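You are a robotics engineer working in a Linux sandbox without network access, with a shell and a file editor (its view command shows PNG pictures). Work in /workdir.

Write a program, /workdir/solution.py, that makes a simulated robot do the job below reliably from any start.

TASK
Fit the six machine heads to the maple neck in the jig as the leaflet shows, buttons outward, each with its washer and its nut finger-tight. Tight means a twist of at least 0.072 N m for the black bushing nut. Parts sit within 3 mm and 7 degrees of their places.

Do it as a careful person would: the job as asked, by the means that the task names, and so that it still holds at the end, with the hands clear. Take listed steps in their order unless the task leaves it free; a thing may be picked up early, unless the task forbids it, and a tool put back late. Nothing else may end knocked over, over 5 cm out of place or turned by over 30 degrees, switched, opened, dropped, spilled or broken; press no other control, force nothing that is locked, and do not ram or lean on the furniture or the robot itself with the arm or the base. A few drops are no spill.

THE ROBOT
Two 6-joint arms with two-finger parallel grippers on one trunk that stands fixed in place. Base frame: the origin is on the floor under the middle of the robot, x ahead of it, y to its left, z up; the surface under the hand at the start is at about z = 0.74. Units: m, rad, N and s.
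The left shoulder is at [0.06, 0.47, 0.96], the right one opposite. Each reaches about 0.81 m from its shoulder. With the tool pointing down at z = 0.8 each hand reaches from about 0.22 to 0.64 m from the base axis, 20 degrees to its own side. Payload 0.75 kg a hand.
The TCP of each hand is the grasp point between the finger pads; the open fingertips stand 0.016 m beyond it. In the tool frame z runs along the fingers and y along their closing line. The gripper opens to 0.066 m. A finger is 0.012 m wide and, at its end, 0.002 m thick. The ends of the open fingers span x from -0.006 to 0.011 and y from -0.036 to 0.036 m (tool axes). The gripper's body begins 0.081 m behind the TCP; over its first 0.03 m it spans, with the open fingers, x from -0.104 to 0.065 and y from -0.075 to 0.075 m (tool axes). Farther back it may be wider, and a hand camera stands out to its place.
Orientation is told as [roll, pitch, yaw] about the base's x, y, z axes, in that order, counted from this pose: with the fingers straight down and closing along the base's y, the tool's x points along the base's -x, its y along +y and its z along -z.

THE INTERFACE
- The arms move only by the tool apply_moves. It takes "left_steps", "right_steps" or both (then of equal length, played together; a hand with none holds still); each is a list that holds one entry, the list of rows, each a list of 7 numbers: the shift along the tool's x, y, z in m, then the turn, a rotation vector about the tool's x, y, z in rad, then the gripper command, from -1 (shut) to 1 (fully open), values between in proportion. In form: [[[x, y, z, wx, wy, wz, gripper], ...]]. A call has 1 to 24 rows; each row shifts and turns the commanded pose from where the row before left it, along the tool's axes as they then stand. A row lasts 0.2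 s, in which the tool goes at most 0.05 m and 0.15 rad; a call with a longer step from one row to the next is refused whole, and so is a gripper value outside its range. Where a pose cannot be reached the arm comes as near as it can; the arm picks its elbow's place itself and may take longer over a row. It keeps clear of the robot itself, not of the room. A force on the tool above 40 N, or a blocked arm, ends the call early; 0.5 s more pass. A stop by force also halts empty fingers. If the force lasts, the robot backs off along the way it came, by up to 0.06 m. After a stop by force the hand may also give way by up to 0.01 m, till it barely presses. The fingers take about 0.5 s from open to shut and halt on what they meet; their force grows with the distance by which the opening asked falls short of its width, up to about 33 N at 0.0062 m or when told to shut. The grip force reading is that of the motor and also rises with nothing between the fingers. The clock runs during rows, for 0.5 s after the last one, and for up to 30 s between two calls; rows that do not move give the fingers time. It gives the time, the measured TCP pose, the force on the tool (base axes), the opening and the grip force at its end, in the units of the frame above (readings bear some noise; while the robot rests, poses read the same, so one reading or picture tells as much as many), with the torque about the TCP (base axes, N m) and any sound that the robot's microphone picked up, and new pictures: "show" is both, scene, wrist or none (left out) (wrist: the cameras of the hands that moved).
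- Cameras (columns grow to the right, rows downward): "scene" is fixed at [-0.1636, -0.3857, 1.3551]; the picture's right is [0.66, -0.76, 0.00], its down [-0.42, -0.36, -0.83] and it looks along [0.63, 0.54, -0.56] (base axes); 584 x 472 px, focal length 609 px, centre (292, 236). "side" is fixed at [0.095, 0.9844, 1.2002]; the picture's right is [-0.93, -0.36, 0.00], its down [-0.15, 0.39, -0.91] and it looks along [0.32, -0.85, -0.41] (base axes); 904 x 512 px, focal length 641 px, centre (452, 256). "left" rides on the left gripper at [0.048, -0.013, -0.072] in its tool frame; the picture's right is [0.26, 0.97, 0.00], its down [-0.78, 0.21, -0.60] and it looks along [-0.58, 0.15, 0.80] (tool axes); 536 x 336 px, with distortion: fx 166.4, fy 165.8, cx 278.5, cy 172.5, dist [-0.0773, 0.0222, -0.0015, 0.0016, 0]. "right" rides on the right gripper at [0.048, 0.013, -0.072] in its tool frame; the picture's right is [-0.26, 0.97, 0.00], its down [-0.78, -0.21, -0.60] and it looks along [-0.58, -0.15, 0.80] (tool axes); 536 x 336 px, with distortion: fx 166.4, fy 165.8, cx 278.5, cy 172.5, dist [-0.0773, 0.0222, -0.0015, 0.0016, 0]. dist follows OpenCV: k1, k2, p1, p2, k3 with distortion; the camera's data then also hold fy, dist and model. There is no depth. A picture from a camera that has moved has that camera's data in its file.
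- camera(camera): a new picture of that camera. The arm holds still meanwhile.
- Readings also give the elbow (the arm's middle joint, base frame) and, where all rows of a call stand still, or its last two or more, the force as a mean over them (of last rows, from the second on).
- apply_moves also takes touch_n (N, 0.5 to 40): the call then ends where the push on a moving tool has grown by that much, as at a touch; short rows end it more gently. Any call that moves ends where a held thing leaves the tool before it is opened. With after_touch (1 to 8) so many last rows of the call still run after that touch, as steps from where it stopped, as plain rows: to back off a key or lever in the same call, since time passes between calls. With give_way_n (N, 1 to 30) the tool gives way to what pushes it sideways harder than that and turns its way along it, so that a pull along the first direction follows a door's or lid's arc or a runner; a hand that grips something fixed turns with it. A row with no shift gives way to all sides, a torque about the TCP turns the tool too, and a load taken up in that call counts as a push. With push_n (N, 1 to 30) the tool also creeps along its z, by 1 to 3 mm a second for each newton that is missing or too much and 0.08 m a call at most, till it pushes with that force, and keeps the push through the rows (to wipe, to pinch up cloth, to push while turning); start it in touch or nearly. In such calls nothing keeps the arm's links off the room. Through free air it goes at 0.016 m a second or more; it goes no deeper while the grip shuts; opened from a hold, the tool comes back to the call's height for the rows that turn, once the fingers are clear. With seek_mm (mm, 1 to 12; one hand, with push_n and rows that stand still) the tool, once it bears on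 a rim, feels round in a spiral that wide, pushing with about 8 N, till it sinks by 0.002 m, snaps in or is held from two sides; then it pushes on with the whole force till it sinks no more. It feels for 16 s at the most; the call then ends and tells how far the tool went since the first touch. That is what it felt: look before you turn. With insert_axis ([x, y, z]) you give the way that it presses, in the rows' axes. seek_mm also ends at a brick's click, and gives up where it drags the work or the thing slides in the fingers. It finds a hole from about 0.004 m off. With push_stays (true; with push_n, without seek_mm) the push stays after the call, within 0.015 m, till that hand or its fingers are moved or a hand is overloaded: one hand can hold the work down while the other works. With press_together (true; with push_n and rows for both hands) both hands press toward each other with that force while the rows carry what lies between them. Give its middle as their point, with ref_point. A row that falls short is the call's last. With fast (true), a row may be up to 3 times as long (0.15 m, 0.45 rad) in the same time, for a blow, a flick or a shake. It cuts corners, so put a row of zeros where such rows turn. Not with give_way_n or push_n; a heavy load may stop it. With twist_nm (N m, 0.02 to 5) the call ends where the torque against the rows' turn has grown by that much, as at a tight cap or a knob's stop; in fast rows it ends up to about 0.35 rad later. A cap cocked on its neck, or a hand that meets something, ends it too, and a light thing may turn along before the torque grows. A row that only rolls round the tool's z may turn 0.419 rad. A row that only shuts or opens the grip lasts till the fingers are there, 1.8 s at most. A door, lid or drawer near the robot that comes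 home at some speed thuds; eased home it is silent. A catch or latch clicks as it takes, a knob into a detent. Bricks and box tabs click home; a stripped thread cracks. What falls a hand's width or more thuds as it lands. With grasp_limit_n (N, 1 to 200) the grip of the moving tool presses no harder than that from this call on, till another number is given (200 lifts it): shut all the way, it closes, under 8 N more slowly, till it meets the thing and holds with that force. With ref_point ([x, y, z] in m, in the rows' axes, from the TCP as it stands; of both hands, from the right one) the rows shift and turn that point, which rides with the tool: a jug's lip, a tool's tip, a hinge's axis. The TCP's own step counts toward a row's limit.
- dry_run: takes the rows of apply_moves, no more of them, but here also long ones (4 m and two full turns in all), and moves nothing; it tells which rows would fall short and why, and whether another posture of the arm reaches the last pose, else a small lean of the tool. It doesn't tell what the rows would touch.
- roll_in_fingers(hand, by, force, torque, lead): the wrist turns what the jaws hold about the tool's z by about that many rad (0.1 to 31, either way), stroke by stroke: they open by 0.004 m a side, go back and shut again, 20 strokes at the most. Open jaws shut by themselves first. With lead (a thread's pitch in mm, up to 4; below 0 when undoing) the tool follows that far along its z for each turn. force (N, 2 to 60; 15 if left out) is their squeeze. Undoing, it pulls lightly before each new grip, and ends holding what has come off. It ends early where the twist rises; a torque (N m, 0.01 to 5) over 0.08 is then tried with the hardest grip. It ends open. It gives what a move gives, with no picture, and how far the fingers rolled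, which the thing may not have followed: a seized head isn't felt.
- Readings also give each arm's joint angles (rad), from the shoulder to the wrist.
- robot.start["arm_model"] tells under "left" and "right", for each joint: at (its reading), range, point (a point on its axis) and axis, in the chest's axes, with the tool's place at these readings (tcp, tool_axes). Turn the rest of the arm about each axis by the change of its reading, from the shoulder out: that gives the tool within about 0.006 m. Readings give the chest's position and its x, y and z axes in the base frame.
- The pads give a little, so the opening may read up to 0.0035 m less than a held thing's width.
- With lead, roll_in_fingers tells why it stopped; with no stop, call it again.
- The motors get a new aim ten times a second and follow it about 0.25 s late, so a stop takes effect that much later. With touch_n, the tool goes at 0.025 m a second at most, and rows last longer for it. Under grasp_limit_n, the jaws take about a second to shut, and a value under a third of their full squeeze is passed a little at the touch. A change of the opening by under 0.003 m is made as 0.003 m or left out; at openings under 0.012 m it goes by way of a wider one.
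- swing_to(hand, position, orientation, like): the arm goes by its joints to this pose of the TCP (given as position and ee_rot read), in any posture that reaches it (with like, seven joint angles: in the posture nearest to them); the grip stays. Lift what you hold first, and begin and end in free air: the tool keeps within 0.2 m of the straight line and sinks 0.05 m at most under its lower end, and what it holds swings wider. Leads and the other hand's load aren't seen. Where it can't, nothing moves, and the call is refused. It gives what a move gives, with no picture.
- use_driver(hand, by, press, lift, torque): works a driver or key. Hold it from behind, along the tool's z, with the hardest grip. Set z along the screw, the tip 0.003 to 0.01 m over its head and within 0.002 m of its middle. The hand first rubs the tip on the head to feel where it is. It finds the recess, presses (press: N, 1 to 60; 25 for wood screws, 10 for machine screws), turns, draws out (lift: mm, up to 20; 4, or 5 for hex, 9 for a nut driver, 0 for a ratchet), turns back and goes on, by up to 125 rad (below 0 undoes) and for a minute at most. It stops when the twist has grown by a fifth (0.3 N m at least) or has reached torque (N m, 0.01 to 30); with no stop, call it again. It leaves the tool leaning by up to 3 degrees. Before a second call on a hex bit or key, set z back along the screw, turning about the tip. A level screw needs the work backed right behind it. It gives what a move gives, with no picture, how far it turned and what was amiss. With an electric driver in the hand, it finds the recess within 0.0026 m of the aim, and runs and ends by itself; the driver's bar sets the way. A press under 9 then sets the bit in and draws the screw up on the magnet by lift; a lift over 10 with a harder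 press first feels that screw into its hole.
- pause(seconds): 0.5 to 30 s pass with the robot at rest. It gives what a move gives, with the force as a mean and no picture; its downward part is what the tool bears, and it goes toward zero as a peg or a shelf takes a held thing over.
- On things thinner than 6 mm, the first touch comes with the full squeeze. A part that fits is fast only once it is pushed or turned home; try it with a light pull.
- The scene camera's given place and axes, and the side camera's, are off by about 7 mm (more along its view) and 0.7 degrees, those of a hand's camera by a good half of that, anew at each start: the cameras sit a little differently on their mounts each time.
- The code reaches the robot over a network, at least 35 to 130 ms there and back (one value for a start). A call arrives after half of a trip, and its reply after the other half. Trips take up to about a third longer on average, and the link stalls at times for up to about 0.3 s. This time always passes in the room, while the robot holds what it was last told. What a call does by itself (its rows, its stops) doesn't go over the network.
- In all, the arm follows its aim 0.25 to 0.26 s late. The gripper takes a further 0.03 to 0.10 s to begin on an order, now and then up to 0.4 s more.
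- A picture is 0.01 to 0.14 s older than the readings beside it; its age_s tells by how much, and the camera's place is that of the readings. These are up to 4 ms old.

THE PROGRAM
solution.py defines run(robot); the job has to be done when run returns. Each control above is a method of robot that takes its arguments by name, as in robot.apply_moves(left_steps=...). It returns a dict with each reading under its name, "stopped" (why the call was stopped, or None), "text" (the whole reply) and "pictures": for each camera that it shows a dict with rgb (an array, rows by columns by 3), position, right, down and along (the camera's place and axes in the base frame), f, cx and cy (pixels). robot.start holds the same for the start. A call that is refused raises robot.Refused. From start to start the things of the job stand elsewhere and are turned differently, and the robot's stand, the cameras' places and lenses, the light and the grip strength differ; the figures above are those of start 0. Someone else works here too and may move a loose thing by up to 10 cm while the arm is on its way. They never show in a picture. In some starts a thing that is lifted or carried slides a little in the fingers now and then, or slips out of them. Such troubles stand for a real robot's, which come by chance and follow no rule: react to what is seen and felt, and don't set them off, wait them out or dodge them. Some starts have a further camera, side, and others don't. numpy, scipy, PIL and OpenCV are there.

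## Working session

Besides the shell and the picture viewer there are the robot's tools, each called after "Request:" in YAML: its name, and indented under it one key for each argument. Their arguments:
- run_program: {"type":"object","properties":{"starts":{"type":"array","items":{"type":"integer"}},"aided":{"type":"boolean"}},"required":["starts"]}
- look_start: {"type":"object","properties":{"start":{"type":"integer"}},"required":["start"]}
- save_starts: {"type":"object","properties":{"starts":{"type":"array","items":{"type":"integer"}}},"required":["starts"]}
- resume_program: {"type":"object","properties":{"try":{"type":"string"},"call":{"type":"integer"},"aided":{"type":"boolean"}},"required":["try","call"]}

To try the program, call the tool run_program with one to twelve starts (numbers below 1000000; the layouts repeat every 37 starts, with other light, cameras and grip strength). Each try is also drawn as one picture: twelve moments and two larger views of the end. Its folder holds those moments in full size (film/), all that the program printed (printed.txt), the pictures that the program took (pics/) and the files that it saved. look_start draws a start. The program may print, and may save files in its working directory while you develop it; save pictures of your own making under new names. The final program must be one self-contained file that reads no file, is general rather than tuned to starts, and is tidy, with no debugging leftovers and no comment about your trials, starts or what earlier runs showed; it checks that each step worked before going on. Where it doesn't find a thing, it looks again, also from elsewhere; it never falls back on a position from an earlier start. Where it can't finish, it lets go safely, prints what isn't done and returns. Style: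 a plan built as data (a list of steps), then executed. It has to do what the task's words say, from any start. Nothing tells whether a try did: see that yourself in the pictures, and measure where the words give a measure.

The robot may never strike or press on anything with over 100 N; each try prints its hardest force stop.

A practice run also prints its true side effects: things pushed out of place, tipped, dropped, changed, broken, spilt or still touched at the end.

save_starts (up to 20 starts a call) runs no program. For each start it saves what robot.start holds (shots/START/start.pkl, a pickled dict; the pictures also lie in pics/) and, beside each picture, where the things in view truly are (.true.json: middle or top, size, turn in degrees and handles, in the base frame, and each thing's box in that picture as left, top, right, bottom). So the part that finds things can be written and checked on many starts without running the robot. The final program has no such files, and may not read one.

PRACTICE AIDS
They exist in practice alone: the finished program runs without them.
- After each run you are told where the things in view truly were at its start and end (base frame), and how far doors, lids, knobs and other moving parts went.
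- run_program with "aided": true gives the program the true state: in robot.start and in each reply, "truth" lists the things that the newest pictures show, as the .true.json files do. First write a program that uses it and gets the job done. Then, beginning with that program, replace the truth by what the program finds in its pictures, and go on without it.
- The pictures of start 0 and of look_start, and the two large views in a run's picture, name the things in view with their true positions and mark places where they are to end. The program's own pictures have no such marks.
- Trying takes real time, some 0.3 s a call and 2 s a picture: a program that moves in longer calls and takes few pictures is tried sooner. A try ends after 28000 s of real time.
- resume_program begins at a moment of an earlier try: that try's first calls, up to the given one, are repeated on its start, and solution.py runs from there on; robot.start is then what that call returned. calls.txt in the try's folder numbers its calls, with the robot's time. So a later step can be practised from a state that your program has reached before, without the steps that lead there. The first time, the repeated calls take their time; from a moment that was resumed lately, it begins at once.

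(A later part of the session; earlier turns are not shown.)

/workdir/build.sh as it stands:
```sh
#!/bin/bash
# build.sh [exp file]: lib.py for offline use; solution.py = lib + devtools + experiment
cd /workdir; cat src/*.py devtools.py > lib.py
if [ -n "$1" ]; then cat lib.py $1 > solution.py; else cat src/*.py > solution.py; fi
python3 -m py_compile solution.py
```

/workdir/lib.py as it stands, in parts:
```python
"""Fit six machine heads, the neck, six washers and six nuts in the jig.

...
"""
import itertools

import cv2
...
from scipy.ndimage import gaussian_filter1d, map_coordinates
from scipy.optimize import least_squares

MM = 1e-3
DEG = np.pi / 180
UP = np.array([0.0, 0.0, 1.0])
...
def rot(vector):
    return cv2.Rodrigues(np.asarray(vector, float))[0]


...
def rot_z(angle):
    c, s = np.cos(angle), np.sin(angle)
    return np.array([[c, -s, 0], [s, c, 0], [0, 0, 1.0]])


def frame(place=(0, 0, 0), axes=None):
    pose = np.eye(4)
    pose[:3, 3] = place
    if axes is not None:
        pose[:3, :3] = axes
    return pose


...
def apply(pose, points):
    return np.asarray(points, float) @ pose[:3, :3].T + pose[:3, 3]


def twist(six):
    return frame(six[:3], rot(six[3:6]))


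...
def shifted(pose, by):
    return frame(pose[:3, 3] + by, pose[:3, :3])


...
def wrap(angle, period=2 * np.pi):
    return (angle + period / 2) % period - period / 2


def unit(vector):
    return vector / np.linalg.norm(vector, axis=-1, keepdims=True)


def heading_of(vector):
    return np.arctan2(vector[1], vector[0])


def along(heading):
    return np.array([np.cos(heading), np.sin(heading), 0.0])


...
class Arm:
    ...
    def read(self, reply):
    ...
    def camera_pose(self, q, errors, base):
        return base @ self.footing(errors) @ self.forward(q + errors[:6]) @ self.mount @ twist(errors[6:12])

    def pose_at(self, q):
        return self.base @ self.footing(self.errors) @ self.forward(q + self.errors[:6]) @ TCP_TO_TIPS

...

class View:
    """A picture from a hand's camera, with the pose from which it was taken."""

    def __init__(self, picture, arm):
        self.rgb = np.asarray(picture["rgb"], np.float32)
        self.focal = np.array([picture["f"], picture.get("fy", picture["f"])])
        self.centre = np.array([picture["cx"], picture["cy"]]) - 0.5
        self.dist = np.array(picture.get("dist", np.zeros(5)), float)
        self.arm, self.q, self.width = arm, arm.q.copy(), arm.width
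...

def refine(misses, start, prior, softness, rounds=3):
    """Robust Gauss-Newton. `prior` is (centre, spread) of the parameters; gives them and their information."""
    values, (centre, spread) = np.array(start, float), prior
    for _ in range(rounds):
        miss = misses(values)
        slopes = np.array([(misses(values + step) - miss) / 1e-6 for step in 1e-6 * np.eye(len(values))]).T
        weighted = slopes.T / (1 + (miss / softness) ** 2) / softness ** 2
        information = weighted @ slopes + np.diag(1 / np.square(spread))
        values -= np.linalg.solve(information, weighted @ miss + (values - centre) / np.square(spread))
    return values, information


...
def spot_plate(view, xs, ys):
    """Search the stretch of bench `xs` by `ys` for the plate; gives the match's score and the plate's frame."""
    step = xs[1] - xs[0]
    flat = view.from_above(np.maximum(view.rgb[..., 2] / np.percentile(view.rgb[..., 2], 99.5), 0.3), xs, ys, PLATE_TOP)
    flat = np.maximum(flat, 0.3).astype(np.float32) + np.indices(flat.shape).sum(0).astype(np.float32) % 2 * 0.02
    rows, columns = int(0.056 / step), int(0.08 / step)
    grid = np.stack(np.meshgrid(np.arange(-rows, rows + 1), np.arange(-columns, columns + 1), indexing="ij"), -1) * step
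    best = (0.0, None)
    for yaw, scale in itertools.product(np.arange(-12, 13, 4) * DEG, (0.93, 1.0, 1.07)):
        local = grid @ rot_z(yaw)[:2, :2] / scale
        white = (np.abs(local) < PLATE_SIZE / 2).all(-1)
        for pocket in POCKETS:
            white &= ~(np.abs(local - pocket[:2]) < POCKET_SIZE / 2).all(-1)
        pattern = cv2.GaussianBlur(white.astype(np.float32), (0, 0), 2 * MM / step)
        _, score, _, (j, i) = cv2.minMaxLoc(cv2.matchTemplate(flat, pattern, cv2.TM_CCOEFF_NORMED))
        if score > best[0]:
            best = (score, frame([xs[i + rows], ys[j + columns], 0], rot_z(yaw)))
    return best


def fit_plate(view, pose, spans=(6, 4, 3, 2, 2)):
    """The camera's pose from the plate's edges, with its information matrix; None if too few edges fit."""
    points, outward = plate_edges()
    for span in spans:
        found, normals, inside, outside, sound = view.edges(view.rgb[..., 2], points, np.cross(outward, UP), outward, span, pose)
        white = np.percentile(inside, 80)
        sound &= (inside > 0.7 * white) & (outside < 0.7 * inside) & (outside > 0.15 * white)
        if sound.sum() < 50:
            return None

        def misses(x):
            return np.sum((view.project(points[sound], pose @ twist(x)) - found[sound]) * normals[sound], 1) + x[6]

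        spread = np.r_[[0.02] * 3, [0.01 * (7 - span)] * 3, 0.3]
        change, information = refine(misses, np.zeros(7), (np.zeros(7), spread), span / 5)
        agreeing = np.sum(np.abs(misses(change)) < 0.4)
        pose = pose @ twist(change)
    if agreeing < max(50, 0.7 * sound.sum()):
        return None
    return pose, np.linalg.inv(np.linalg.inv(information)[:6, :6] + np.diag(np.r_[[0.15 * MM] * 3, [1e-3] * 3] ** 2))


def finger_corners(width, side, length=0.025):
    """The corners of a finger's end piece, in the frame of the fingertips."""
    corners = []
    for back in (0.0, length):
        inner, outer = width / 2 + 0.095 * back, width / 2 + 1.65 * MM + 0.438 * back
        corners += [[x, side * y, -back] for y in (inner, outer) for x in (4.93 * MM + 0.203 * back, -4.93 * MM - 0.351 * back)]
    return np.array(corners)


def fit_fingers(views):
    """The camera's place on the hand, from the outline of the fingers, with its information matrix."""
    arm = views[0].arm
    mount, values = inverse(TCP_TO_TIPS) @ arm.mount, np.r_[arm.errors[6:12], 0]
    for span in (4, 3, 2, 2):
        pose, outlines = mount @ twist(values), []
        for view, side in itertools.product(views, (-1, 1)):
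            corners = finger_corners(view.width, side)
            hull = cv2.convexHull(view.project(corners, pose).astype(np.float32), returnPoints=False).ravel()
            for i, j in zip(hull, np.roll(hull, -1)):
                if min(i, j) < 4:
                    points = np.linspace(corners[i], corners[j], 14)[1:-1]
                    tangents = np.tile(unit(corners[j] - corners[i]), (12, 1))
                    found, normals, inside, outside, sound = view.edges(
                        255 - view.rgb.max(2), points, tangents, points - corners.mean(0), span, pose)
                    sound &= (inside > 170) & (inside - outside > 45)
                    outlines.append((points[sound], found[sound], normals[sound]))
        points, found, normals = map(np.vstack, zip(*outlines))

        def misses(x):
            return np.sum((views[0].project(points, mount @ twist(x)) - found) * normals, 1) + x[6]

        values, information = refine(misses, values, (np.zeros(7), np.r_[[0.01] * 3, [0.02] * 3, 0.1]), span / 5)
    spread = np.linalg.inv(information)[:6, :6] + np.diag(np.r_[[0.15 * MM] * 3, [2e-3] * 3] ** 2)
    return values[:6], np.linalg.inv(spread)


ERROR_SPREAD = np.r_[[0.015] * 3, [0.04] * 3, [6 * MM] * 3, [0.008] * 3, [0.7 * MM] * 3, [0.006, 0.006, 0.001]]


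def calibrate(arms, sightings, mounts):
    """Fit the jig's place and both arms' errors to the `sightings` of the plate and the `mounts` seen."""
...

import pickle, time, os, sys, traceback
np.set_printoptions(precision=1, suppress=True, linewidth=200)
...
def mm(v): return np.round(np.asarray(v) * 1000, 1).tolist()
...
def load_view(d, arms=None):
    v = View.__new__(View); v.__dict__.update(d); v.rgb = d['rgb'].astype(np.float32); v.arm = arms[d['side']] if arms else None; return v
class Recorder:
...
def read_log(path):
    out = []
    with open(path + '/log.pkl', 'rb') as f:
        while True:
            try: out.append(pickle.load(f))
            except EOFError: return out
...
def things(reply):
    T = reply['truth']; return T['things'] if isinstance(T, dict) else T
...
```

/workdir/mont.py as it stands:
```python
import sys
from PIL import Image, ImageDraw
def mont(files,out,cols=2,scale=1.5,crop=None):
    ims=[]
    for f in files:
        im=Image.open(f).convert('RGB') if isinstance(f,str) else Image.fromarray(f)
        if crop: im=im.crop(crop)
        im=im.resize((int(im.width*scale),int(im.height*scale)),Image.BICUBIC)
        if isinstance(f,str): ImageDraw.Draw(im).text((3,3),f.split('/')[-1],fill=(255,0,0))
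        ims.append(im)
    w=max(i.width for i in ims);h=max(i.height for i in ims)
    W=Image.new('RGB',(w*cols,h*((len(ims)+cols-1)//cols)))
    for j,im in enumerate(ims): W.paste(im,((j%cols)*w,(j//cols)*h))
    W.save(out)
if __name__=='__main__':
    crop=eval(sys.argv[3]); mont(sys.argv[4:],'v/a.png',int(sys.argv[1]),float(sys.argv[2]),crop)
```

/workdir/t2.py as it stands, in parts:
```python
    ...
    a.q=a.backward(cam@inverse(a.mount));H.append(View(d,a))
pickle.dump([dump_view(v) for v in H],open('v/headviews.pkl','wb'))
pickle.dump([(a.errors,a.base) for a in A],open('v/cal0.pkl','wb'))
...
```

View /workdir/v/a.png

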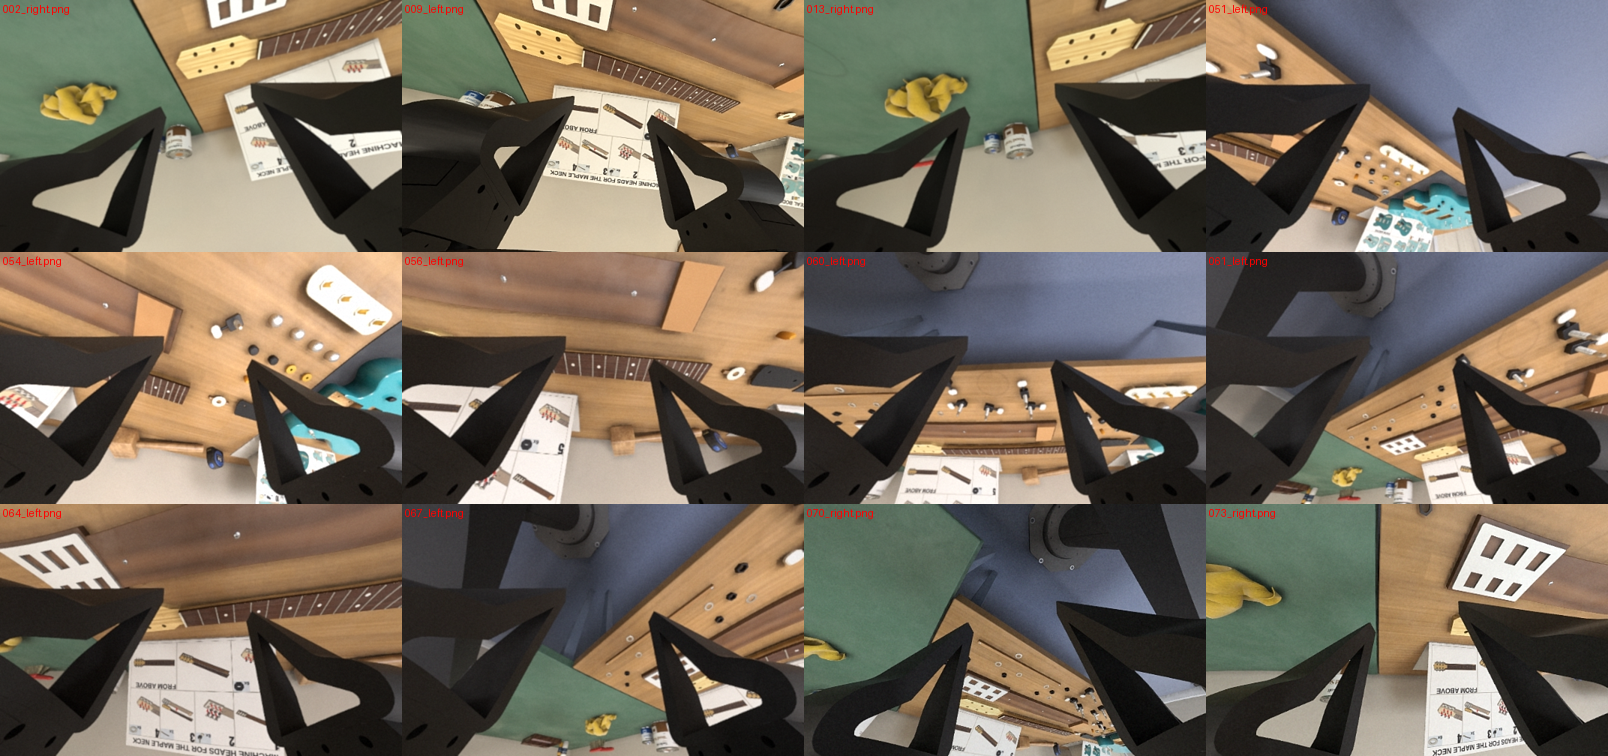

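```bash
cd /workdir && python3 - <<'EOF'
s=open('src/c_view.py').read()
old=s[s.index("class View:"):s.index("def refine(")]
new='''def finger_corners(width, side, length=0.025):
    """The corners of a finger's end piece, in the frame of the fingertips."""
    corners = []
    for back in (0.0, length):
        inner, outer = width / 2 + 0.095 * back, width / 2 + 1.65 * MM + 0.438 * back
        corners += [[x, side * y, -back] for y in (inner, outer) for x in (4.93 * MM + 0.203 * back, -4.93 * MM - 0.351 * back)]
    return np.array(corners)


def sample(image, pixels):
    return map_coordinates(image, [pixels[..., 1], pixels[..., 0]], order=1, cval=np.nan)


class View:
    """A picture from a hand's camera, with the pose from which it was taken."""

    def __init__(self, picture, arm):
        self.rgb = np.asarray(picture["rgb"])
        self.focal = np.array([picture["f"], picture.get("fy", picture["f"])])
        self.centre = np.array([picture["cx"], picture["cy"]]) - 0.5
        self.dist = np.array(picture.get("dist", np.zeros(5)), float)
        self.arm, self.q, self.width = arm, arm.q.copy(), arm.width
        self.locate()

    def locate(self):
        self.pose = self.arm.camera_pose(self.q, self.arm.errors, self.arm.base)
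        self.tips = self.arm.pose_at(self.q)

    @functools.cached_property
    def tones(self):
        """Channels in which black, white and bare metal stand out from wood."""
        red, blue = self.rgb[..., 0] + np.float32(12), self.rgb[..., 2] + np.float32(12)
        return {"black": red, "white": blue, "steel": blue / red}

    @functools.cached_property
    def clear(self):
        """1 where the fingers are not in the way, else 0."""
        mask = np.ones(self.rgb.shape[:2], np.uint8)
        for side in (-1, 1):
            shape = np.vstack([finger_corners(self.width, side, back) for back in (0.02, 0.045, 0.07)])
            cv2.fillConvexPoly(mask, cv2.convexHull(self.project(apply(self.tips, shape)).astype(np.int32)), 0)
        mask[int(0.8 * len(mask)):] = 0
        return cv2.erode(mask, np.ones((5, 5), np.uint8))

    def sees(self, points):
        ahead = (points - self.pose[:3, 3]) @ self.pose[:3, 2] > 0.02
        return ahead & (np.nan_to_num(sample(self.clear, self.project(points))) > 0.5)

    def project(self, points, pose=None):
        pose = self.pose if pose is None else pose
        local = (np.asarray(points, float) - pose[:3, 3]) @ pose[:3, :3]
        depth = np.maximum(local[..., 2], 1e-4)
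        x, y = np.clip(local[..., 0] / depth, -9, 9), np.clip(local[..., 1] / depth, -9, 9)
        k1, k2, p1, p2, k3 = self.dist
        r2 = x * x + y * y
        scale = 1 + r2 * (k1 + r2 * (k2 + r2 * k3))
        bent = [x * scale + 2 * p1 * x * y + p2 * (r2 + 2 * x * x), y * scale + p1 * (r2 + 2 * y * y) + 2 * p2 * x * y]
        return np.clip(np.stack(bent, -1) * self.focal + self.centre, -5000, 5000)

    def from_above(self, image, xs, ys, height):
        """`image` as it lies on a level plane; rows go with `xs` and columns with `ys`."""
        x, y = np.meshgrid(xs, ys, indexing="ij")
        pixels = self.project(np.stack([x, y, np.full_like(x, height)], -1)).astype(np.float32)
        return cv2.remap(image, pixels[..., 0], pixels[..., 1], cv2.INTER_LINEAR)

    def across(self, points, tangents, outward, pose=None):
        """Where edges of a model lie in the picture, and their outward normals there."""
        pixels = self.project(points, pose)
        way = self.project(points + 1e-4 * tangents, pose) - pixels
        normals = np.c_[way[:, 1], -way[:, 0]] / (np.linalg.norm(way, axis=1, keepdims=True) + 1e-12)
        return pixels, normals * np.sign(np.sum((self.project(points + 1e-4 * outward, pose) - pixels) * normals, 1))[:, None]


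def edges(image, pixels, normals, span, sign=1):
    """Near each pixel, the steepest fall of `image` along its normal (with `sign` -1, the steepest rise).

    Gives the places found, the values before and after them, and which of them are sound.
    """
    steps = np.arange(-span - 2, span + 2.01, 0.25)
    values = sample(image, pixels[:, None] + steps[None, :, None] * normals[:, None])
    sound = np.isfinite(values).all(1)
    values = np.nan_to_num(values)
    fall = -sign * gaussian_filter1d(values, 2.5, axis=1, order=1)
    each, peak = np.arange(len(pixels)), fall[:, 8:-8].argmax(1) + 8
    before, top, after = fall[each, peak - 1], fall[each, peak], fall[each, peak + 1]
    offset = steps[peak] + 0.25 * np.clip(0.5 * (before - after) / np.minimum(before - 2 * top + after, -1e-9), -1, 1)
    sound &= (top >= before) & (top >= after) & (top > 0)
    return pixels + offset[:, None] * normals, values[each, peak - 7], values[each, peak + 7], sound


'''
s=s.replace(old,new)
s=s.replace(s[s.rindex("def finger_corners("):s.index("def fit_fingers")],'')
s=s.replace('''        found, normals, inside, outside, sound = view.edges(view.rgb[..., 2], points, np.cross(outward, UP), outward, span, pose)
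''','''        pixels, normals = view.across(points, np.cross(outward, UP), outward, pose)
        found, inside, outside, sound = edges(view.tones["white"] - 12, pixels, normals, span)
''')
s=s.replace('''                    found, normals, inside, outside, sound = view.edges(
                        255 - view.rgb.max(2), points, tangents, points - corners.mean(0), span, pose)
                    sound &= (inside > 170) & (inside - outside > 45)''','''                    pixels, normals = view.across(points, tangents, points - corners.mean(0), pose)
                    found, inside, outside, sound = edges(view.rgb.max(2).astype(np.float32), pixels, normals, span, -1)
                    sound &= (inside < 85) & (outside - inside > 45)''')
s=s.replace('''np.maximum(view.rgb[..., 2] / np.percentile(view.rgb[..., 2], 99.5), 0.3), xs''','''view.tones["white"] / np.percentile(view.tones["white"], 99.5), xs''')
open('src/c_view.py','w').write(s)
s=open('src/a_base.py').read()
s=s.replace("import itertools\n","import functools\nimport itertools\nfrom collections import namedtuple\nfrom dataclasses import dataclass\n").replace("from scipy.optimize import least_squares\n","")
open('src/a_base.py','w').write(s)
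s=open('devtools.py').read()
s=s.replace("v.rgb = d['rgb'].astype(np.float32); ","").replace("import pickle, time","from scipy.optimize import least_squares\nimport pickle, time")
open('devtools.py','w').write(s)
EOF
cat > src/d_parts.py <<'EOF'

# ------------------------------------------------------------------------------------------ the small parts

Piece = namedtuple("Piece", "corners tone hole", defaults=(None, False))
Kind = namedtuple("Kind", "name pieces period radius height")
SIGN = {"black": -1, "white": 1, "steel": 1}


def prism(outline, *heights):
    return np.array([[x, y, z] for z in heights for x, y in outline]) * MM


def ring(radius, count=16):
    return [radius * along(angle)[:2] for angle in np.arange(count) * 2 * np.pi / count]


def rounded(x0, x1, half, radius):
    return [[(x0 + x1) / 2 + np.sign(x) * ((x1 - x0) / 2 - radius) + x, np.sign(y) * (half - radius) + y]
            for x, y in np.array(ring(radius, 12)) @ rot_z(15 * DEG)[:2, :2]]


def head_pieces(back=10.0, front=14.0, half=10.0, top=12.0, near=27.0, far=42.0, wide=10.5, low=4.5, high=10.5, bend=6.5):
    return [Piece(prism(rounded(-back, front, half, 2.5), 0.4, top - 0.2), "black"),
            Piece(prism(rounded(near, far, wide, bend), low + 0.7, high - 0.7), "white"),
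            Piece(prism([[front, -2], [front, 2], [near, -2], [near, 2]], 6, 9)),
            Piece(prism(ring(4.5), top, 35.5), "steel"),
            Piece(prism(ring(3.0), 35.5, 46.5))]


HEAD = Kind("machine head", head_pieces(), 2 * np.pi, 17 * MM, 47 * MM)
WASHER = Kind("washer", [Piece(prism(ring(9.0, 24), 0, 2), "steel"), Piece(prism(ring(5.0), 1), "steel", True)], 0, 9 * MM, 2 * MM)
NUT = Kind("nut", [Piece(prism(ring(8.08, 6), 0, 7), "black")], np.pi / 3, 8.1 * MM, 7 * MM)


@dataclass(eq=False)
class Part:
    """A part's frame has its origin on its axis and underside; a head's x points to its button."""
    kind: Kind
    pose: np.ndarray
    quality: float = 0.0

    @property
    def place(self):
        return self.pose[:3, 3]

    @property
    def yaw(self):
        return heading_of(self.pose[:, 0])

    @property
    def lean(self):
        return np.arccos(min(1.0, abs(self.pose[2, 2])))


def outlines(view, pieces, pose, hidden_by=()):
    """For each piece with a tone: the points of its visible silhouette, their pixels and the normals there."""
    corners = [apply(pose, piece.corners) for piece in pieces] + list(hidden_by)
    flat = [view.project(points) for points in corners]
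    hulls = [cv2.convexHull(pixels.astype(np.float32), returnPoints=False).ravel() for pixels in flat]
    covers = [pixels[hull].astype(np.float32) for pixels, hull in zip(flat, hulls)]
    hollow = [piece.hole for piece in pieces] + [False] * len(hidden_by)
    for index, piece in enumerate(pieces):
        if piece.tone is None:
            continue
        hull = hulls[index]
        sides = flat[index][np.roll(hull, -1)] - flat[index][hull]
        ends = np.r_[0, np.cumsum(np.linalg.norm(sides, axis=1) + 1e-9)]
        spots = np.linspace(0, ends[-1], int(np.clip(ends[-1] / 2, 12, 60)), endpoint=False)
        side = np.searchsorted(ends, spots, "right") - 1
        share = ((spots - ends[side]) / np.diff(ends)[side])[:, None]
        points = piece.corners[hull][side] * (1 - share) + piece.corners[np.roll(hull, -1)][side] * share
        normals = unit(np.c_[sides[side, 1], -sides[side, 0]] + 1e-12) * (-1 if piece.hole else 1)
        pixels, shown = view.project(apply(pose, points)), view.sees(apply(pose, points))
        for other, cover in enumerate(covers):
            if other != index and not hollow[other] and not (piece.hole and other < len(pieces)):
                shown &= np.array([cv2.pointPolygonTest(cover, pixel, True) for pixel in pixels.tolist()]) < -1.5
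        if shown.any():
            yield piece.tone, points[shown], pixels[shown], normals[shown]


def contrast(tone, inside, outside):
    return np.nan_to_num(SIGN[tone] * (inside - outside) / (inside + outside + 1e-9))


def seek(view, part, radius, yaws=(0.0,), hidden_by=()):
    """Slide and turn the part's silhouette over the picture; gives the best contrast and the pose for it."""
    steps = np.arange(-radius, radius + 1e-9, max(MM, radius / 12))
    shifts = np.array([[x, y, 0] for x in steps for y in steps if np.hypot(x, y) <= radius + 1e-9])
    slides = (view.project(part.place + shifts) - view.project(part.place))[:, None]
    best = (-1.0, part.pose)
    for yaw in yaws:
        pose, scores = frame(part.place, rot_z(yaw) @ part.pose[:3, :3]), []
        for tone, _, pixels, normals in outlines(view, part.kind.pieces, pose, hidden_by):
            inside, outside = (sample(view.tones[tone], pixels + way * normals + slides) for way in (-1.3, 1.8))
            scores.append(np.tanh(contrast(tone, inside, outside) / 0.2))
        if scores:
            score = np.hstack(scores).sum(1) / max(12, sum(each.shape[1] for each in scores))
            best = max(best, (score.max(), shifted(pose, shifts[score.argmax()])), key=lambda each: each[0])
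    return best


ON_BENCH = np.r_[5 * MM, 5 * MM, 0.5 * MM, 0.002, 0.002, 0.2]
ANY_WAY = np.r_[5 * MM, 5 * MM, 5 * MM, 0.3, 0.3, 0.3]


def fit_part(views, part, spread, spans=(3, 2, 1.5, 1), hidden_by=(), axes=np.eye(3)):
    """The part's pose from its silhouettes. `spread` is the doubt of each shift and turn along `axes`."""
    def posed(x):
        return frame(part.place + axes @ x[:3], rot(axes @ x[3:6]) @ part.pose[:3, :3])

    values, spread = np.zeros(9), np.r_[spread, [0.25] * 3]
    for span in spans:
        marks, expected = [], 0
        for view in views:
            for tone, points, pixels, normals in outlines(view, part.kind.pieces, posed(values), hidden_by):
                found, inside, outside, sound = edges(view.tones[tone], pixels, normals, span, SIGN[tone])
                sound &= contrast(tone, inside, outside) > 0.07
                marks.append((view, points[sound], found[sound], normals[sound], 6 + list(SIGN).index(tone)))
                expected += len(points)
        if sum(len(mark[1]) for mark in marks) < 8:
            return Part(part.kind, part.pose)

        def misses(x):
            pose = posed(x)
            return np.concatenate([np.sum((view.project(apply(pose, points)) - found) * normals, 1) + x[bias]
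                                   for view, points, found, normals, bias in marks])

        values, _ = refine(misses, values, (np.zeros(9), spread), max(0.5, span / 3), rounds=2)
    return Part(part.kind, posed(values), np.sum(np.abs(misses(values)) < 0.7) / max(expected, 14))


def hints(view, xs, ys):
    """Spots in the stretch of bench `xs` by `ys` that look like a nut, a washer or a head's button."""
    step = xs[1] - xs[0]
    grid = np.stack(np.meshgrid(xs, ys, [0.0], indexing="ij"), -1)[:, :, 0]
    rays = grid - view.pose[:3, 3]
    usable = (view.from_above(view.clear, xs, ys, 0.0) > 0) & (unit(rays)[..., 2] < -0.55) & (np.linalg.norm(rays, axis=-1) < 0.33)
    usable = cv2.erode((usable & (rays @ view.pose[:3, 2] > 0.02)).astype(np.uint8), np.ones((17, 17), np.uint8))
    for kind, tone, height, inner, outer in [(NUT, "black", 3.5, 5.5, 13), (WASHER, "steel", 1, 7, 12), (HEAD, "white", 8, 4.5, 15)]:
        flat = cv2.GaussianBlur(view.from_above(view.tones[tone], xs, ys, height * MM), (0, 0), 0.7 * MM / step)

        def around(radius):
            return np.array([np.roll(flat, np.round(offset * MM / step).astype(int), (0, 1)) for offset in ring(radius, 12)])

        outside = np.maximum(around(outer), flat) if kind is WASHER else around(outer)
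        score = np.sort(contrast(tone, around(inner), outside), 0)[2:7].mean(0) * usable
        for i, j in np.argwhere((score > 0.06) & (score == cv2.dilate(score, np.ones((13, 13), np.uint8)))):
            yield score[i, j], kind, grid[i, j]


def good_views(views, place, count=3):
    """The views that have `place` close by, from above and clear of the fingers."""
    def merit(view):
        ray = view.pose[:3, 3] - place
        return ray[2] / (ray @ ray)
    around = place + prism(ring(11, 6), 4)
    return sorted((view for view in views if view.sees(around).all() and merit(view) > 1.6), key=merit, reverse=True)[:count]


def identify(views, kind, place):
    """The part of this kind that best explains the hint at `place`."""
    if kind is HEAD:
        button = np.array([34.5 * MM, 0, 0])
        guesses = [Part(HEAD, frame(place - rot_z(yaw) @ button, rot_z(yaw))) for yaw in np.arange(0, 360, 12) * DEG]
    else:
        guesses = [Part(kind, frame(place, rot_z(yaw))) for yaw in ((0.0, 0.35, 0.7) if kind is NUT else (0.0,))]
    _, pose = max((seek(views[0], guess, 3 * MM) for guess in guesses), key=lambda each: each[0])
    part = fit_part(views, Part(kind, pose), ON_BENCH * [1, 1, 4, 1, 1, 1])
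    return fit_part(views, part, ANY_WAY) if kind is WASHER else part


def find_parts(views, xs, ys):
    found = sorted((hint for view in views for hint in hints(view, xs, ys)), key=lambda hint: -hint[0])
    tried, parts = [], []
    for _, kind, place in found:
        seen_by = good_views(views, place)
        if seen_by and not any(kind is other and np.linalg.norm(place - spot) < 8 * MM for other, spot in tried):
            tried.append((kind, place))
            parts.append(identify(seen_by, kind, place))
    return parts

EOF
./build.sh && cat > t6.py <<'EOF'
from lib import *
from mont import mont
def load(run):
    D=pickle.load(open(run+'/survey.pkl','rb'));V=[load_view(d) for d in D['views']];base=D['cal'][0][1]
    T=things(read_log(run)[0][2]);return V,base,T
if __name__=='__main__':
  for run in sys.argv[1:]:
    V,base,T=load(run);t=time.time()
    P=find_parts(V,np.arange(-.25,.16,.00125),np.arange(-.22,.72,.00125));print(run,len(P),time.time()-t)
    for p in sorted(P,key=lambda p:(p.kind.name,-p.quality)):
        if p.quality<.45:continue
        c=apply(p.pose,[.016*(p.kind is HEAD),0,p.kind.height/2])
        tt=[(apply(base,t['centre'])-c,t) for t in T if p.kind.name in t['name']];d,t=min(tt,key=lambda e:np.linalg.norm(e[0]))
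        print(p.kind.name[-6:],f'{p.quality:.2f}',mm(p.place),round(p.lean/DEG),*((mm(d),round(wrap(t['yaw']*DEG+np.pi/2-p.yaw,p.kind.period or 1e-9)/DEG)) if np.linalg.norm(d)<.012 else ['-']))
EOF
python3 t6.py runs/009_start26 runs/009_start32
```

```text
Traceback (most recent call last):
  File "/workdir/t6.py", line 9, in <module>
    P=find_parts(V,np.arange(-.25,.16,.00125),np.arange(-.22,.72,.00125));print(run,len(P),time.time()-t)
  File "/workdir/lib.py", line 724, in find_parts
    found = sorted((hint for view in views for hint in hints(view, xs, ys)), key=lambda hint: -hint[0])
  File "/workdir/lib.py", line 724, in <genexpr>
    found = sorted((hint for view in views for hint in hints(view, xs, ys)), key=lambda hint: -hint[0])
                                                       ~~~~~^^^^^^^^^^^^^^
  File "/workdir/lib.py", line 688, in hints
    usable = (view.from_above(view.clear, xs, ys, 0.0) > 0) & (unit(rays)[..., 2] < -0.55) & (np.linalg.norm(rays, axis=-1) < 0.33)
                              ^^^^^^^^^^
  File "/workdir/lib.py", line 367, in clear
    shape = np.vstack([finger_corners(self.width, side, back) for back in (0.02, 0.045, 0.07)])
                       ^^^^^^^^^^^^^^
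NameError: name 'finger_corners' is not defined
```

```bash
cd /workdir && python3 - <<'EOF'
s=open('src/c_view.py').read()
s=s.replace('def sample(image','''def finger_corners(width, side, length=0.025):
    """The corners of a finger's end piece, in the frame of the fingertips."""
    corners = []
    for back in (0.0, length):
        inner, outer = width / 2 + 0.095 * back, width / 2 + 1.65 * MM + 0.438 * back
        corners += [[x, side * y, -back] for y in (inner, outer) for x in (4.93 * MM + 0.203 * back, -4.93 * MM - 0.351 * back)]
    return np.array(corners)


def sample(image''')
open('src/c_view.py','w').write(s)
EOF
./build.sh && python3 t6.py runs/009_start26 runs/009_start32
```

```text
runs/009_start26 502 34.96810460090637
e head 1.00 [-96.3, 328.7, -2.2] 0 [3.0, -0.1, 1.3] 0
e head 0.98 [-145.2, 441.2, -1.1] 0 [4.8, -0.9, 0.2] -1
e head 0.97 [-189.7, 565.7, -2.7] 0 [5.3, -2.3, 1.8] 0
e head 0.93 [-90.2, 548.2, -1.0] 0 [6.2, -1.7, 0.1] 0
e head 0.75 [-56.5, 134.1, 1.6] 0 [2.0, -0.2, -2.4] 0
e head 0.73 [-77.3, 258.8, 0.7] 0 [3.2, -0.8, -1.6] -1
nut 1.00 [-103.8, 378.1, -2.0] 0 [3.7, -0.3, 1.1] -1
nut 0.98 [-177.5, 296.0, -1.8] 0 -
nut 0.98 [-183.1, -138.4, 1.0] 0 -
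nut 0.90 [-125.1, -44.0, -0.2] 0 -
nut 0.82 [-113.2, -80.9, 0.0] 0 [-0.2, -1.2, -0.9] 0
nut 0.77 [-86.9, 34.4, -0.6] 0 [1.5, -0.8, -0.3] -1
nut 0.76 [-33.5, 710.0, 2.3] 0 -
nut 0.61 [120.9, 266.6, 0.2] 0 -
nut 0.58 [120.5, 285.3, -0.0] 0 -
nut 0.52 [-98.2, 549.3, -1.2] 0 -
nut 0.48 [-158.4, 426.0, -0.3] 0 -
nut 0.47 [120.0, 302.2, -0.1] 0 -
nut 0.47 [-80.5, 251.2, 2.3] 0 -
washer 0.88 [-126.8, 2.7, -0.2] 5 [1.2, -0.7, -0.2] 0
washer 0.87 [-127.3, 134.2, 0.7] 12 [2.7, -0.3, -1.0] 0
washer 0.87 [-150.2, -96.1, 1.1] 6 [-0.3, -1.6, -1.5] 0
washer 0.86 [-57.8, -104.9, 0.1] 7 [-1.0, -1.8, -0.5] 0
washer 0.83 [-194.7, 119.6, 0.8] 7 [1.2, -0.0, -1.1] 0
washer 0.83 [-104.9, 78.9, 0.6] 8 [1.1, -1.2, -1.0] 0
runs/009_start32 437 31.776039838790894
e head 1.00 [-139.8, 550.0, -1.1] 0 [-3.2, -4.0, -0.3] 0
e head 0.93 [-57.0, 366.5, -0.3] 0 [-4.1, -4.2, -1.1] 1
e head 0.92 [-89.4, 554.8, 0.1] 0 [-1.8, -3.1, -1.5] 0
e head 0.87 [-145.4, 461.3, 0.2] 0 [-2.6, -3.0, -1.5] 0
e head 0.86 [-124.2, 103.9, 0.9] 0 [-4.6, -3.3, -2.3] 0
e head 0.82 [-73.5, 209.3, 0.9] 0 [-4.3, -3.3, -2.3] 0
e head 0.53 [-27.8, 340.8, 0.1] 0 -
nut 1.00 [112.7, -99.2, -0.3] 0 -
nut 0.98 [-118.7, 261.1, -0.2] 0 [-3.6, -3.1, -1.1] 0
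nut 0.95 [-119.6, -20.6, -0.3] 0 -
nut 0.95 [-85.8, -151.7, -0.3] 0 -
nut 0.94 [-81.7, 19.4, -0.4] 0 [-5.5, -3.6, -0.9] -2
nut 0.86 [-60.1, 285.6, -0.6] 0 [-4.0, -4.1, -0.7] 0
nut 0.56 [130.7, 504.8, -0.3] 0 -
nut 0.56 [129.7, 523.0, -0.2] 0 -
nut 0.53 [-30.6, 709.3, -0.8] 0 -
nut 0.50 [-149.3, 534.3, -0.2] 0 -
nut 0.50 [116.2, 692.0, 0.1] 0 -
nut 0.50 [133.0, 462.9, -0.5] 0 -
nut 0.49 [132.8, 485.4, -2.3] 0 -
nut 0.49 [133.9, 440.3, -1.2] 0 -
nut 0.48 [-146.0, 554.9, -0.4] 0 -
nut 0.47 [-63.6, 371.4, -0.1] 0 -
nut 0.47 [-70.7, 383.1, -0.1] 0 -
washer 0.98 [-132.3, -145.1, 0.4] 6 [-6.1, -2.7, -1.2] 0
washer 0.98 [-187.8, 223.6, 0.5] 6 [-3.7, -2.2, -1.4] 0
washer 0.95 [-119.1, 43.8, 0.8] 10 [-5.6, -2.8, -1.7] 0
washer 0.94 [-162.8, 121.6, 8.3] 6 [-4.5, -3.4, -1.2] 0
washer 0.90 [-123.8, -100.1, 0.3] 6 [-6.2, -2.8, -1.1] 0
washer 0.87 [-120.4, -61.4, 0.4] 10 [-5.2, -2.7, -1.2] 0
```

```bash
cd /workdir && cat > t7.py <<'EOF'
from lib import *
from mont import mont
V=[load_view(d) for d in pickle.load(open('v/headviews.pkl','rb'))]
for v in V:v.width=.066
p=fit_part(V,Part(HEAD,frame([-.077,.0985,0],rot_z(221*DEG))),ON_BENCH);print(mm(p.place),p.yaw/DEG,p.quality)
names='back front half top near far wide low high bend'.split();d0=np.array([10,14,10,12,27,42,10.5,4.5,10.5,6.5])
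def model(d): return HEAD._replace(pieces=head_pieces(*d))
d=d0.copy()
for it in range(3):
    K=model(d);P=[fit_part([v],Part(K,p.pose),np.r_[[.7*MM]*3,.002,.002,.01],spans=(2,1.5)) for v in V]
    M=[]
    for v,q in zip(V,P):
        for tone,pts,pix,n in outlines(v,K.pieces,q.pose):
            f,i,o,s=edges(v.tones[tone],pix,n,1.5,SIGN[tone]);s&=contrast(tone,i,o)>.07
            M.append((V.index(v),tone,f[s],n[s]))
    def res(x):
        pieces=head_pieces(*x[:10]);out=[]
        for k,tone,f,n in M:
            pc=[c for c in pieces if c.tone==tone][0];pose=shifted(p.pose@twist(np.r_[x[13:16]*MM,0,0,x[16]]),x[17+3*k:20+3*k]*MM)
            px=V[k].project(apply(pose,pc.corners));out.append((px@n.T).max(0)-np.sum(f*n,1)+x[10+list(SIGN).index(tone)])
        return np.concatenate(out+[(x[:10]-d0)/3*.2,x[10:13]/.15*.2,x[15:16]/.3*.2,x[17:]/.3*.2,[(x[0]+x[5]-52)/.3*.2]])
    r=least_squares(res,np.r_[d,np.zeros(28)],loss='soft_l1',f_scale=.3);d=r.x[:10]
    sd=np.sqrt(np.diag(np.linalg.inv(r.jac.T@r.jac)))*.25
print(dict(zip(names,np.round(d,2).tolist())),np.round(sd[:10],2).tolist(),np.round(r.x[10:17],2).tolist(),np.median(np.abs(r.fun)))
EOF
python3 t7.py; cat > t8.py <<'EOF'
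from t6 import *
for run in sys.argv[1:]:
    V,base,T=load(run);t=time.time()
    H=sorted((h for v in V for h in hints(v,np.arange(-.25,.16,.00125),np.arange(-.22,.72,.00125))),key=lambda h:-h[0]);print(len(H),time.time()-t)
    for K in(HEAD,WASHER,NUT):
        o=[]
        for t in T:
            if K.name in t['name']:
                c=apply(base,t['centre'])+(K is HEAD)*.0185*along(t['yaw']*DEG+np.pi/2)
                o.append(round(float(max([h[0] for h in H if h[1] is K and np.hypot(*(h[2]-c)[:2])<.01]+[0])),2))
        print(K.name,o,[sum(h[1] is K and h[0]>th for h in H) for th in(.06,.1,.15,.2,.3)])
EOF
python3 t8.py runs/009_start26 runs/009_start32 runs/009_start12
```

```text
[-76.6, 98.8, -0.2] -138.69098502877864 0.8205574912891986
{'back': 9.21, 'front': 13.24, 'half': 9.17, 'top': 11.89, 'near': 26.27, 'far': 42.14, 'wide': 10.98, 'low': 7.84, 'high': 9.85, 'bend': 7.2} [0.12, 0.13, 0.11, 0.17, 0.18, 0.19, 0.17, 0.13, 0.13, 0.2] [0.88, -0.27, 0.04, 0.06, -0.01, -0.18, 0.0] 0.14797637697666588
1174 5.623610258102417
machine head [0.44, 0.46, 0.44, 0.46, 0.46, 0.58] [np.int64(521), np.int64(368), np.int64(252), np.int64(168), np.int64(25)]
washer [0.17, 0.17, 0.21, 0.13, 0.22, 0.19] [np.int64(29), np.int64(24), np.int64(11), np.int64(3), np.int64(0)]
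nut [0.5, 0.48, 0.39] [np.int64(624), np.int64(407), np.int64(295), np.int64(179), np.int64(34)]
1140 6.377229690551758
machine head [0.47, 0.44, 0.46, 0.45, 0.42, 0.53] [np.int64(505), np.int64(391), np.int64(286), np.int64(179), np.int64(52)]
washer [0.18, 0.2, 0.21, 0.2, 0.18, 0.19] [np.int64(37), np.int64(29), np.int64(24), np.int64(2), np.int64(0)]
nut [0.53, 0.56, 0.52] [np.int64(598), np.int64(429), np.int64(314), np.int64(208), np.int64(45)]
951 5.20733118057251
machine head [0.43, 0.41, 0.46, 0.49, 0.47, 0.49] [np.int64(434), np.int64(355), np.int64(265), np.int64(166), np.int64(53)]
washer [0.18, 0.16, 0.21, 0.23, 0.25, 0.2] [np.int64(43), np.int64(34), np.int64(25), np.int64(6), np.int64(0)]
nut [0.57, 0.54, 0.4] [np.int64(474), np.int64(347), np.int64(274), np.int64(149), np.int64(34)]
```

```bash
cd /workdir && cat > t9.py <<'EOF'
from t6 import *
ims=[]
for run in sys.argv[1:]:
    V,base,T=load(run);xs=np.arange(-.27,.3,.001);ys=np.arange(-.25,.78,.001)
    G=np.stack(np.meshgrid(xs,ys,[0.],indexing='ij'),-1)[:,:,0];best=np.zeros(G.shape[:2]);im=np.zeros(G.shape,np.uint8)
    for v in V:
        r=v.pose[:3,3]-G;m=r[...,2]/(r*r).sum(-1)*(v.from_above(v.clear,xs,ys,.004)>0)*(-r@v.pose[:3,2]>.02)*(1+.5*(V.index(v)>=16))
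        k=m>best;im[k]=v.from_above(v.rgb,xs,ys,.004)[k];best=np.maximum(best,m)
    for y in np.arange(-.2,.8,.1):im[:8,int((y-ys[0])*1000)]=255
    for x in np.arange(-.2,.3,.1):im[int((x-xs[0])*1000),:8]=255
    ims.append(im[::-1,::-1])
mont(ims,'v/a.png',2,.8)
EOF
python3 t9.py runs/009_start26 runs/009_start32 runs/009_start12 runs/009_start23
```

```text
(no output)
```

View /workdir/v/a.png

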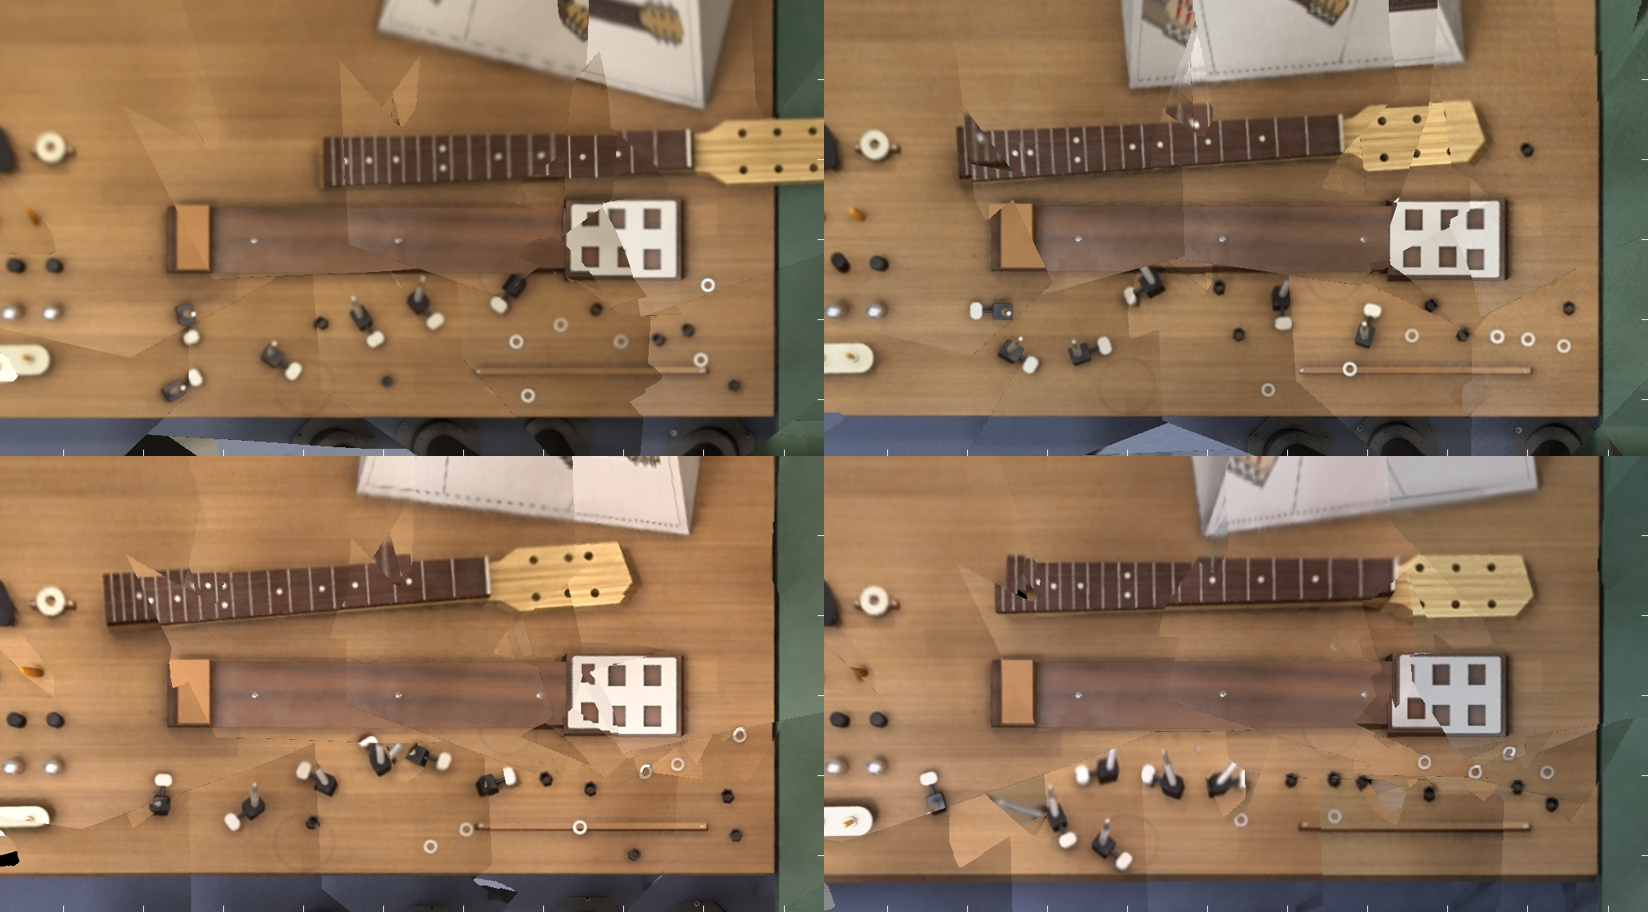

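```bash
cd /workdir
python3 - <<'EOF'
s=open('src/d_parts.py').read()
old=s[s.index("def head_pieces("):s.index("WASHER = Kind")]
new='''def head_pieces(sunk=0.4):
    return [Piece(prism(rounded(-10, 14, 10, 2.5), sunk, 11.8), "black"),
            Piece(prism(rounded(26.6, 42, 10.7, 7), 7.5, 9.9), "white"),
            Piece(prism([[14, -2], [14, 2], [27, -2], [27, 2]], 6.7, 10.7)),
            Piece(prism(ring(4.5), 12, 35.5), "steel"),
            Piece(prism(ring(3.0), 35.5, 46.5))]


BUTTON = np.array([34.3, 0, 8.7]) * MM
HEAD = Kind("machine head", head_pieces(), 2 * np.pi, 17 * MM, 47 * MM)
'''
s=s.replace(old,new)
old=s[s.index("    for kind, tone, height, inner, outer in"):s.index("def good_views")]
new='''
    def around(tone, height, radius):
        flat = cv2.GaussianBlur(view.from_above(view.tones[tone], xs, ys, height * MM), (0, 0), 0.7 * MM / step)
        return np.array([np.roll(flat, np.round(offset * MM / step).astype(int), (0, 1)) for offset in ring(radius, 12)])

    def standing_out(tone, inside, outside):
        return np.sort(contrast(tone, inside, outside), 0)[2:7].mean(0)

    metal, surround = around("steel", 1, 7), around("steel", 4, 13)
    wood = np.median(surround, 0) < 0.87
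    colourless = contrast("steel", around("steel", 8, 4.5).mean(0), np.median(surround, 0)) > 0.06
    for kind, least, score in [(NUT, 0.2, standing_out("black", around("black", 3.5, 5.5), around("black", 3.5, 13))),
                               (WASHER, 0.06, standing_out("steel", metal, np.maximum(surround, around("steel", 1, 1)))),
                               (HEAD, 0.18, standing_out("white", around("white", 8, 4.5), around("white", 8, 15)) * colourless)]:
        score = score * usable * wood
        for i, j in np.argwhere((score > least) & (score == cv2.dilate(score, np.ones((13, 13), np.uint8)))):
            yield score[i, j], kind, grid[i, j]


'''
s=s.replace(old,new)
s=s[:s.index("def identify(")]+'''def identify(views, kind, place):
    """The part of this kind that best explains the hint at `place`."""
    if kind is HEAD:
        yaws = np.arange(0, 360, 10) * DEG
        bodies = np.array([place - rot_z(yaw) @ (BUTTON * [1, 0, 0]) for yaw in yaws])
        darkness = [np.nan_to_num(sample(views[0].tones["black"], views[0].project(body + rot_z(yaw) @ [8 * MM, 0, 0] + prism(ring(5), 9))),
                                  nan=255).mean() for body, yaw in zip(bodies, yaws)]
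        guesses = [Part(HEAD, frame(bodies[i], rot_z(yaws[i]))) for i in np.argsort(darkness)[:6]]
    else:
        guesses = [Part(kind, frame(place, rot_z(yaw))) for yaw in ((0.0, 0.35, 0.7) if kind is NUT else (0.0,))]
    score, pose = max((seek(views[0], guess, 3 * MM) for guess in guesses), key=lambda each: each[0])
    if score < 0.3:
        return Part(kind, pose)
    part = fit_part(views, Part(kind, pose), ON_BENCH * [1, 1, 4, 1, 1, 1])
    return fit_part(views, part, ANY_WAY) if kind is WASHER else part


def find_parts(views, xs, ys):
    """All heads, washers and nuts that the views show in the stretch of bench `xs` by `ys`."""
    tried, parts = [], []
    for _, kind, place in sorted((hint for view in views for hint in hints(view, xs, ys)), key=lambda hint: -hint[0]):
        seen_by = good_views(views, place)
        if seen_by and not any(kind is other and np.linalg.norm(place - spot) < 8 * MM for other, spot in tried):
            tried.append((kind, place))
            parts.append(identify(seen_by, kind, place))
    kept = []
    for part in sorted(parts, key=lambda part: (part.kind is not HEAD, -part.quality)):
        taken = [(other.place, 0.8 * other.kind.radius) for other in kept]
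        taken += [(apply(other.pose, BUTTON), 8 * MM) for other in kept if other.kind is HEAD]
        if part.quality > 0.62 and all(np.hypot(*(part.place - spot)[:2]) > radius + 4 * MM for spot, radius in taken):
            kept.append(part)
    return kept

'''
open('src/d_parts.py','w').write(s)
EOF
./build.sh; sed -i 's/np.arange(-.22,.72,.00125)/np.arange(-.22,.69,.00125)/' t6.py; python3 t6.py runs/009_start26 runs/009_start32 runs/009_start12 runs/009_start23| awk '{printf "%s %s %s | ", $1,$2,$3} /runs/{print ""}'
```

```text
runs/009_start26 18 14.067198991775513 | 
e head 1.00 | e head 0.98 | e head 0.98 | e head 0.96 | e head 0.84 | e head 0.75 | nut 1.00 [-103.8, | nut 0.98 [-177.5, | nut 0.98 [-183.1, | nut 0.90 [-125.1, | nut 0.82 [-113.2, | nut 0.77 [-86.9, | washer 0.88 [-126.8, | washer 0.87 [-127.3, | washer 0.87 [-150.2, | washer 0.86 [-57.8, | washer 0.83 [-194.7, | washer 0.82 [-104.9, | runs/009_start32 17 12.7256498336792 | 
e head 1.00 | e head 0.98 | e head 0.96 | e head 0.95 | e head 0.95 | e head 0.93 | nut 1.00 [112.7, | nut 0.98 [-118.7, | nut 0.95 [-119.6, | nut 0.95 [-85.8, | nut 0.94 [-81.7, | nut 0.86 [-60.1, | washer 0.98 [-132.3, | washer 0.98 [-187.8, | washer 0.95 [-119.1, | washer 0.90 [-123.8, | washer 0.87 [-120.4, | runs/009_start12 17 12.254867553710938 | 
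e head 0.96 | e head 0.95 | e head 0.94 | e head 0.89 | e head 0.71 | nut 1.00 [-125.5, | nut 0.97 [-158.9, | nut 0.94 [-104.5, | nut 0.94 [-174.7, | nut 0.90 [-116.5, | nut 0.90 [-198.6, | washer 1.00 [-93.6, | washer 0.96 [-188.6, | washer 0.96 [-48.0, | washer 0.94 [-84.6, | washer 0.90 [-167.0, | washer 0.66 [-162.8, | runs/009_start23 17 12.49538516998291 | 
e head 0.97 | e head 0.97 | e head 0.96 | e head 0.94 | e head 0.90 | e head 0.64 | nut 0.93 [-105.6, | nut 0.86 [-121.5, | nut 0.85 [-108.2, | nut 0.83 [-103.9, | nut 0.79 [-135.2, | nut 0.77 [-112.7, | washer 0.88 [-94.6, | washer 0.88 [-82.2, | washer 0.84 [-148.8, | washer 0.74 [-93.7, | washer 0.71 [-71.4, | 
```

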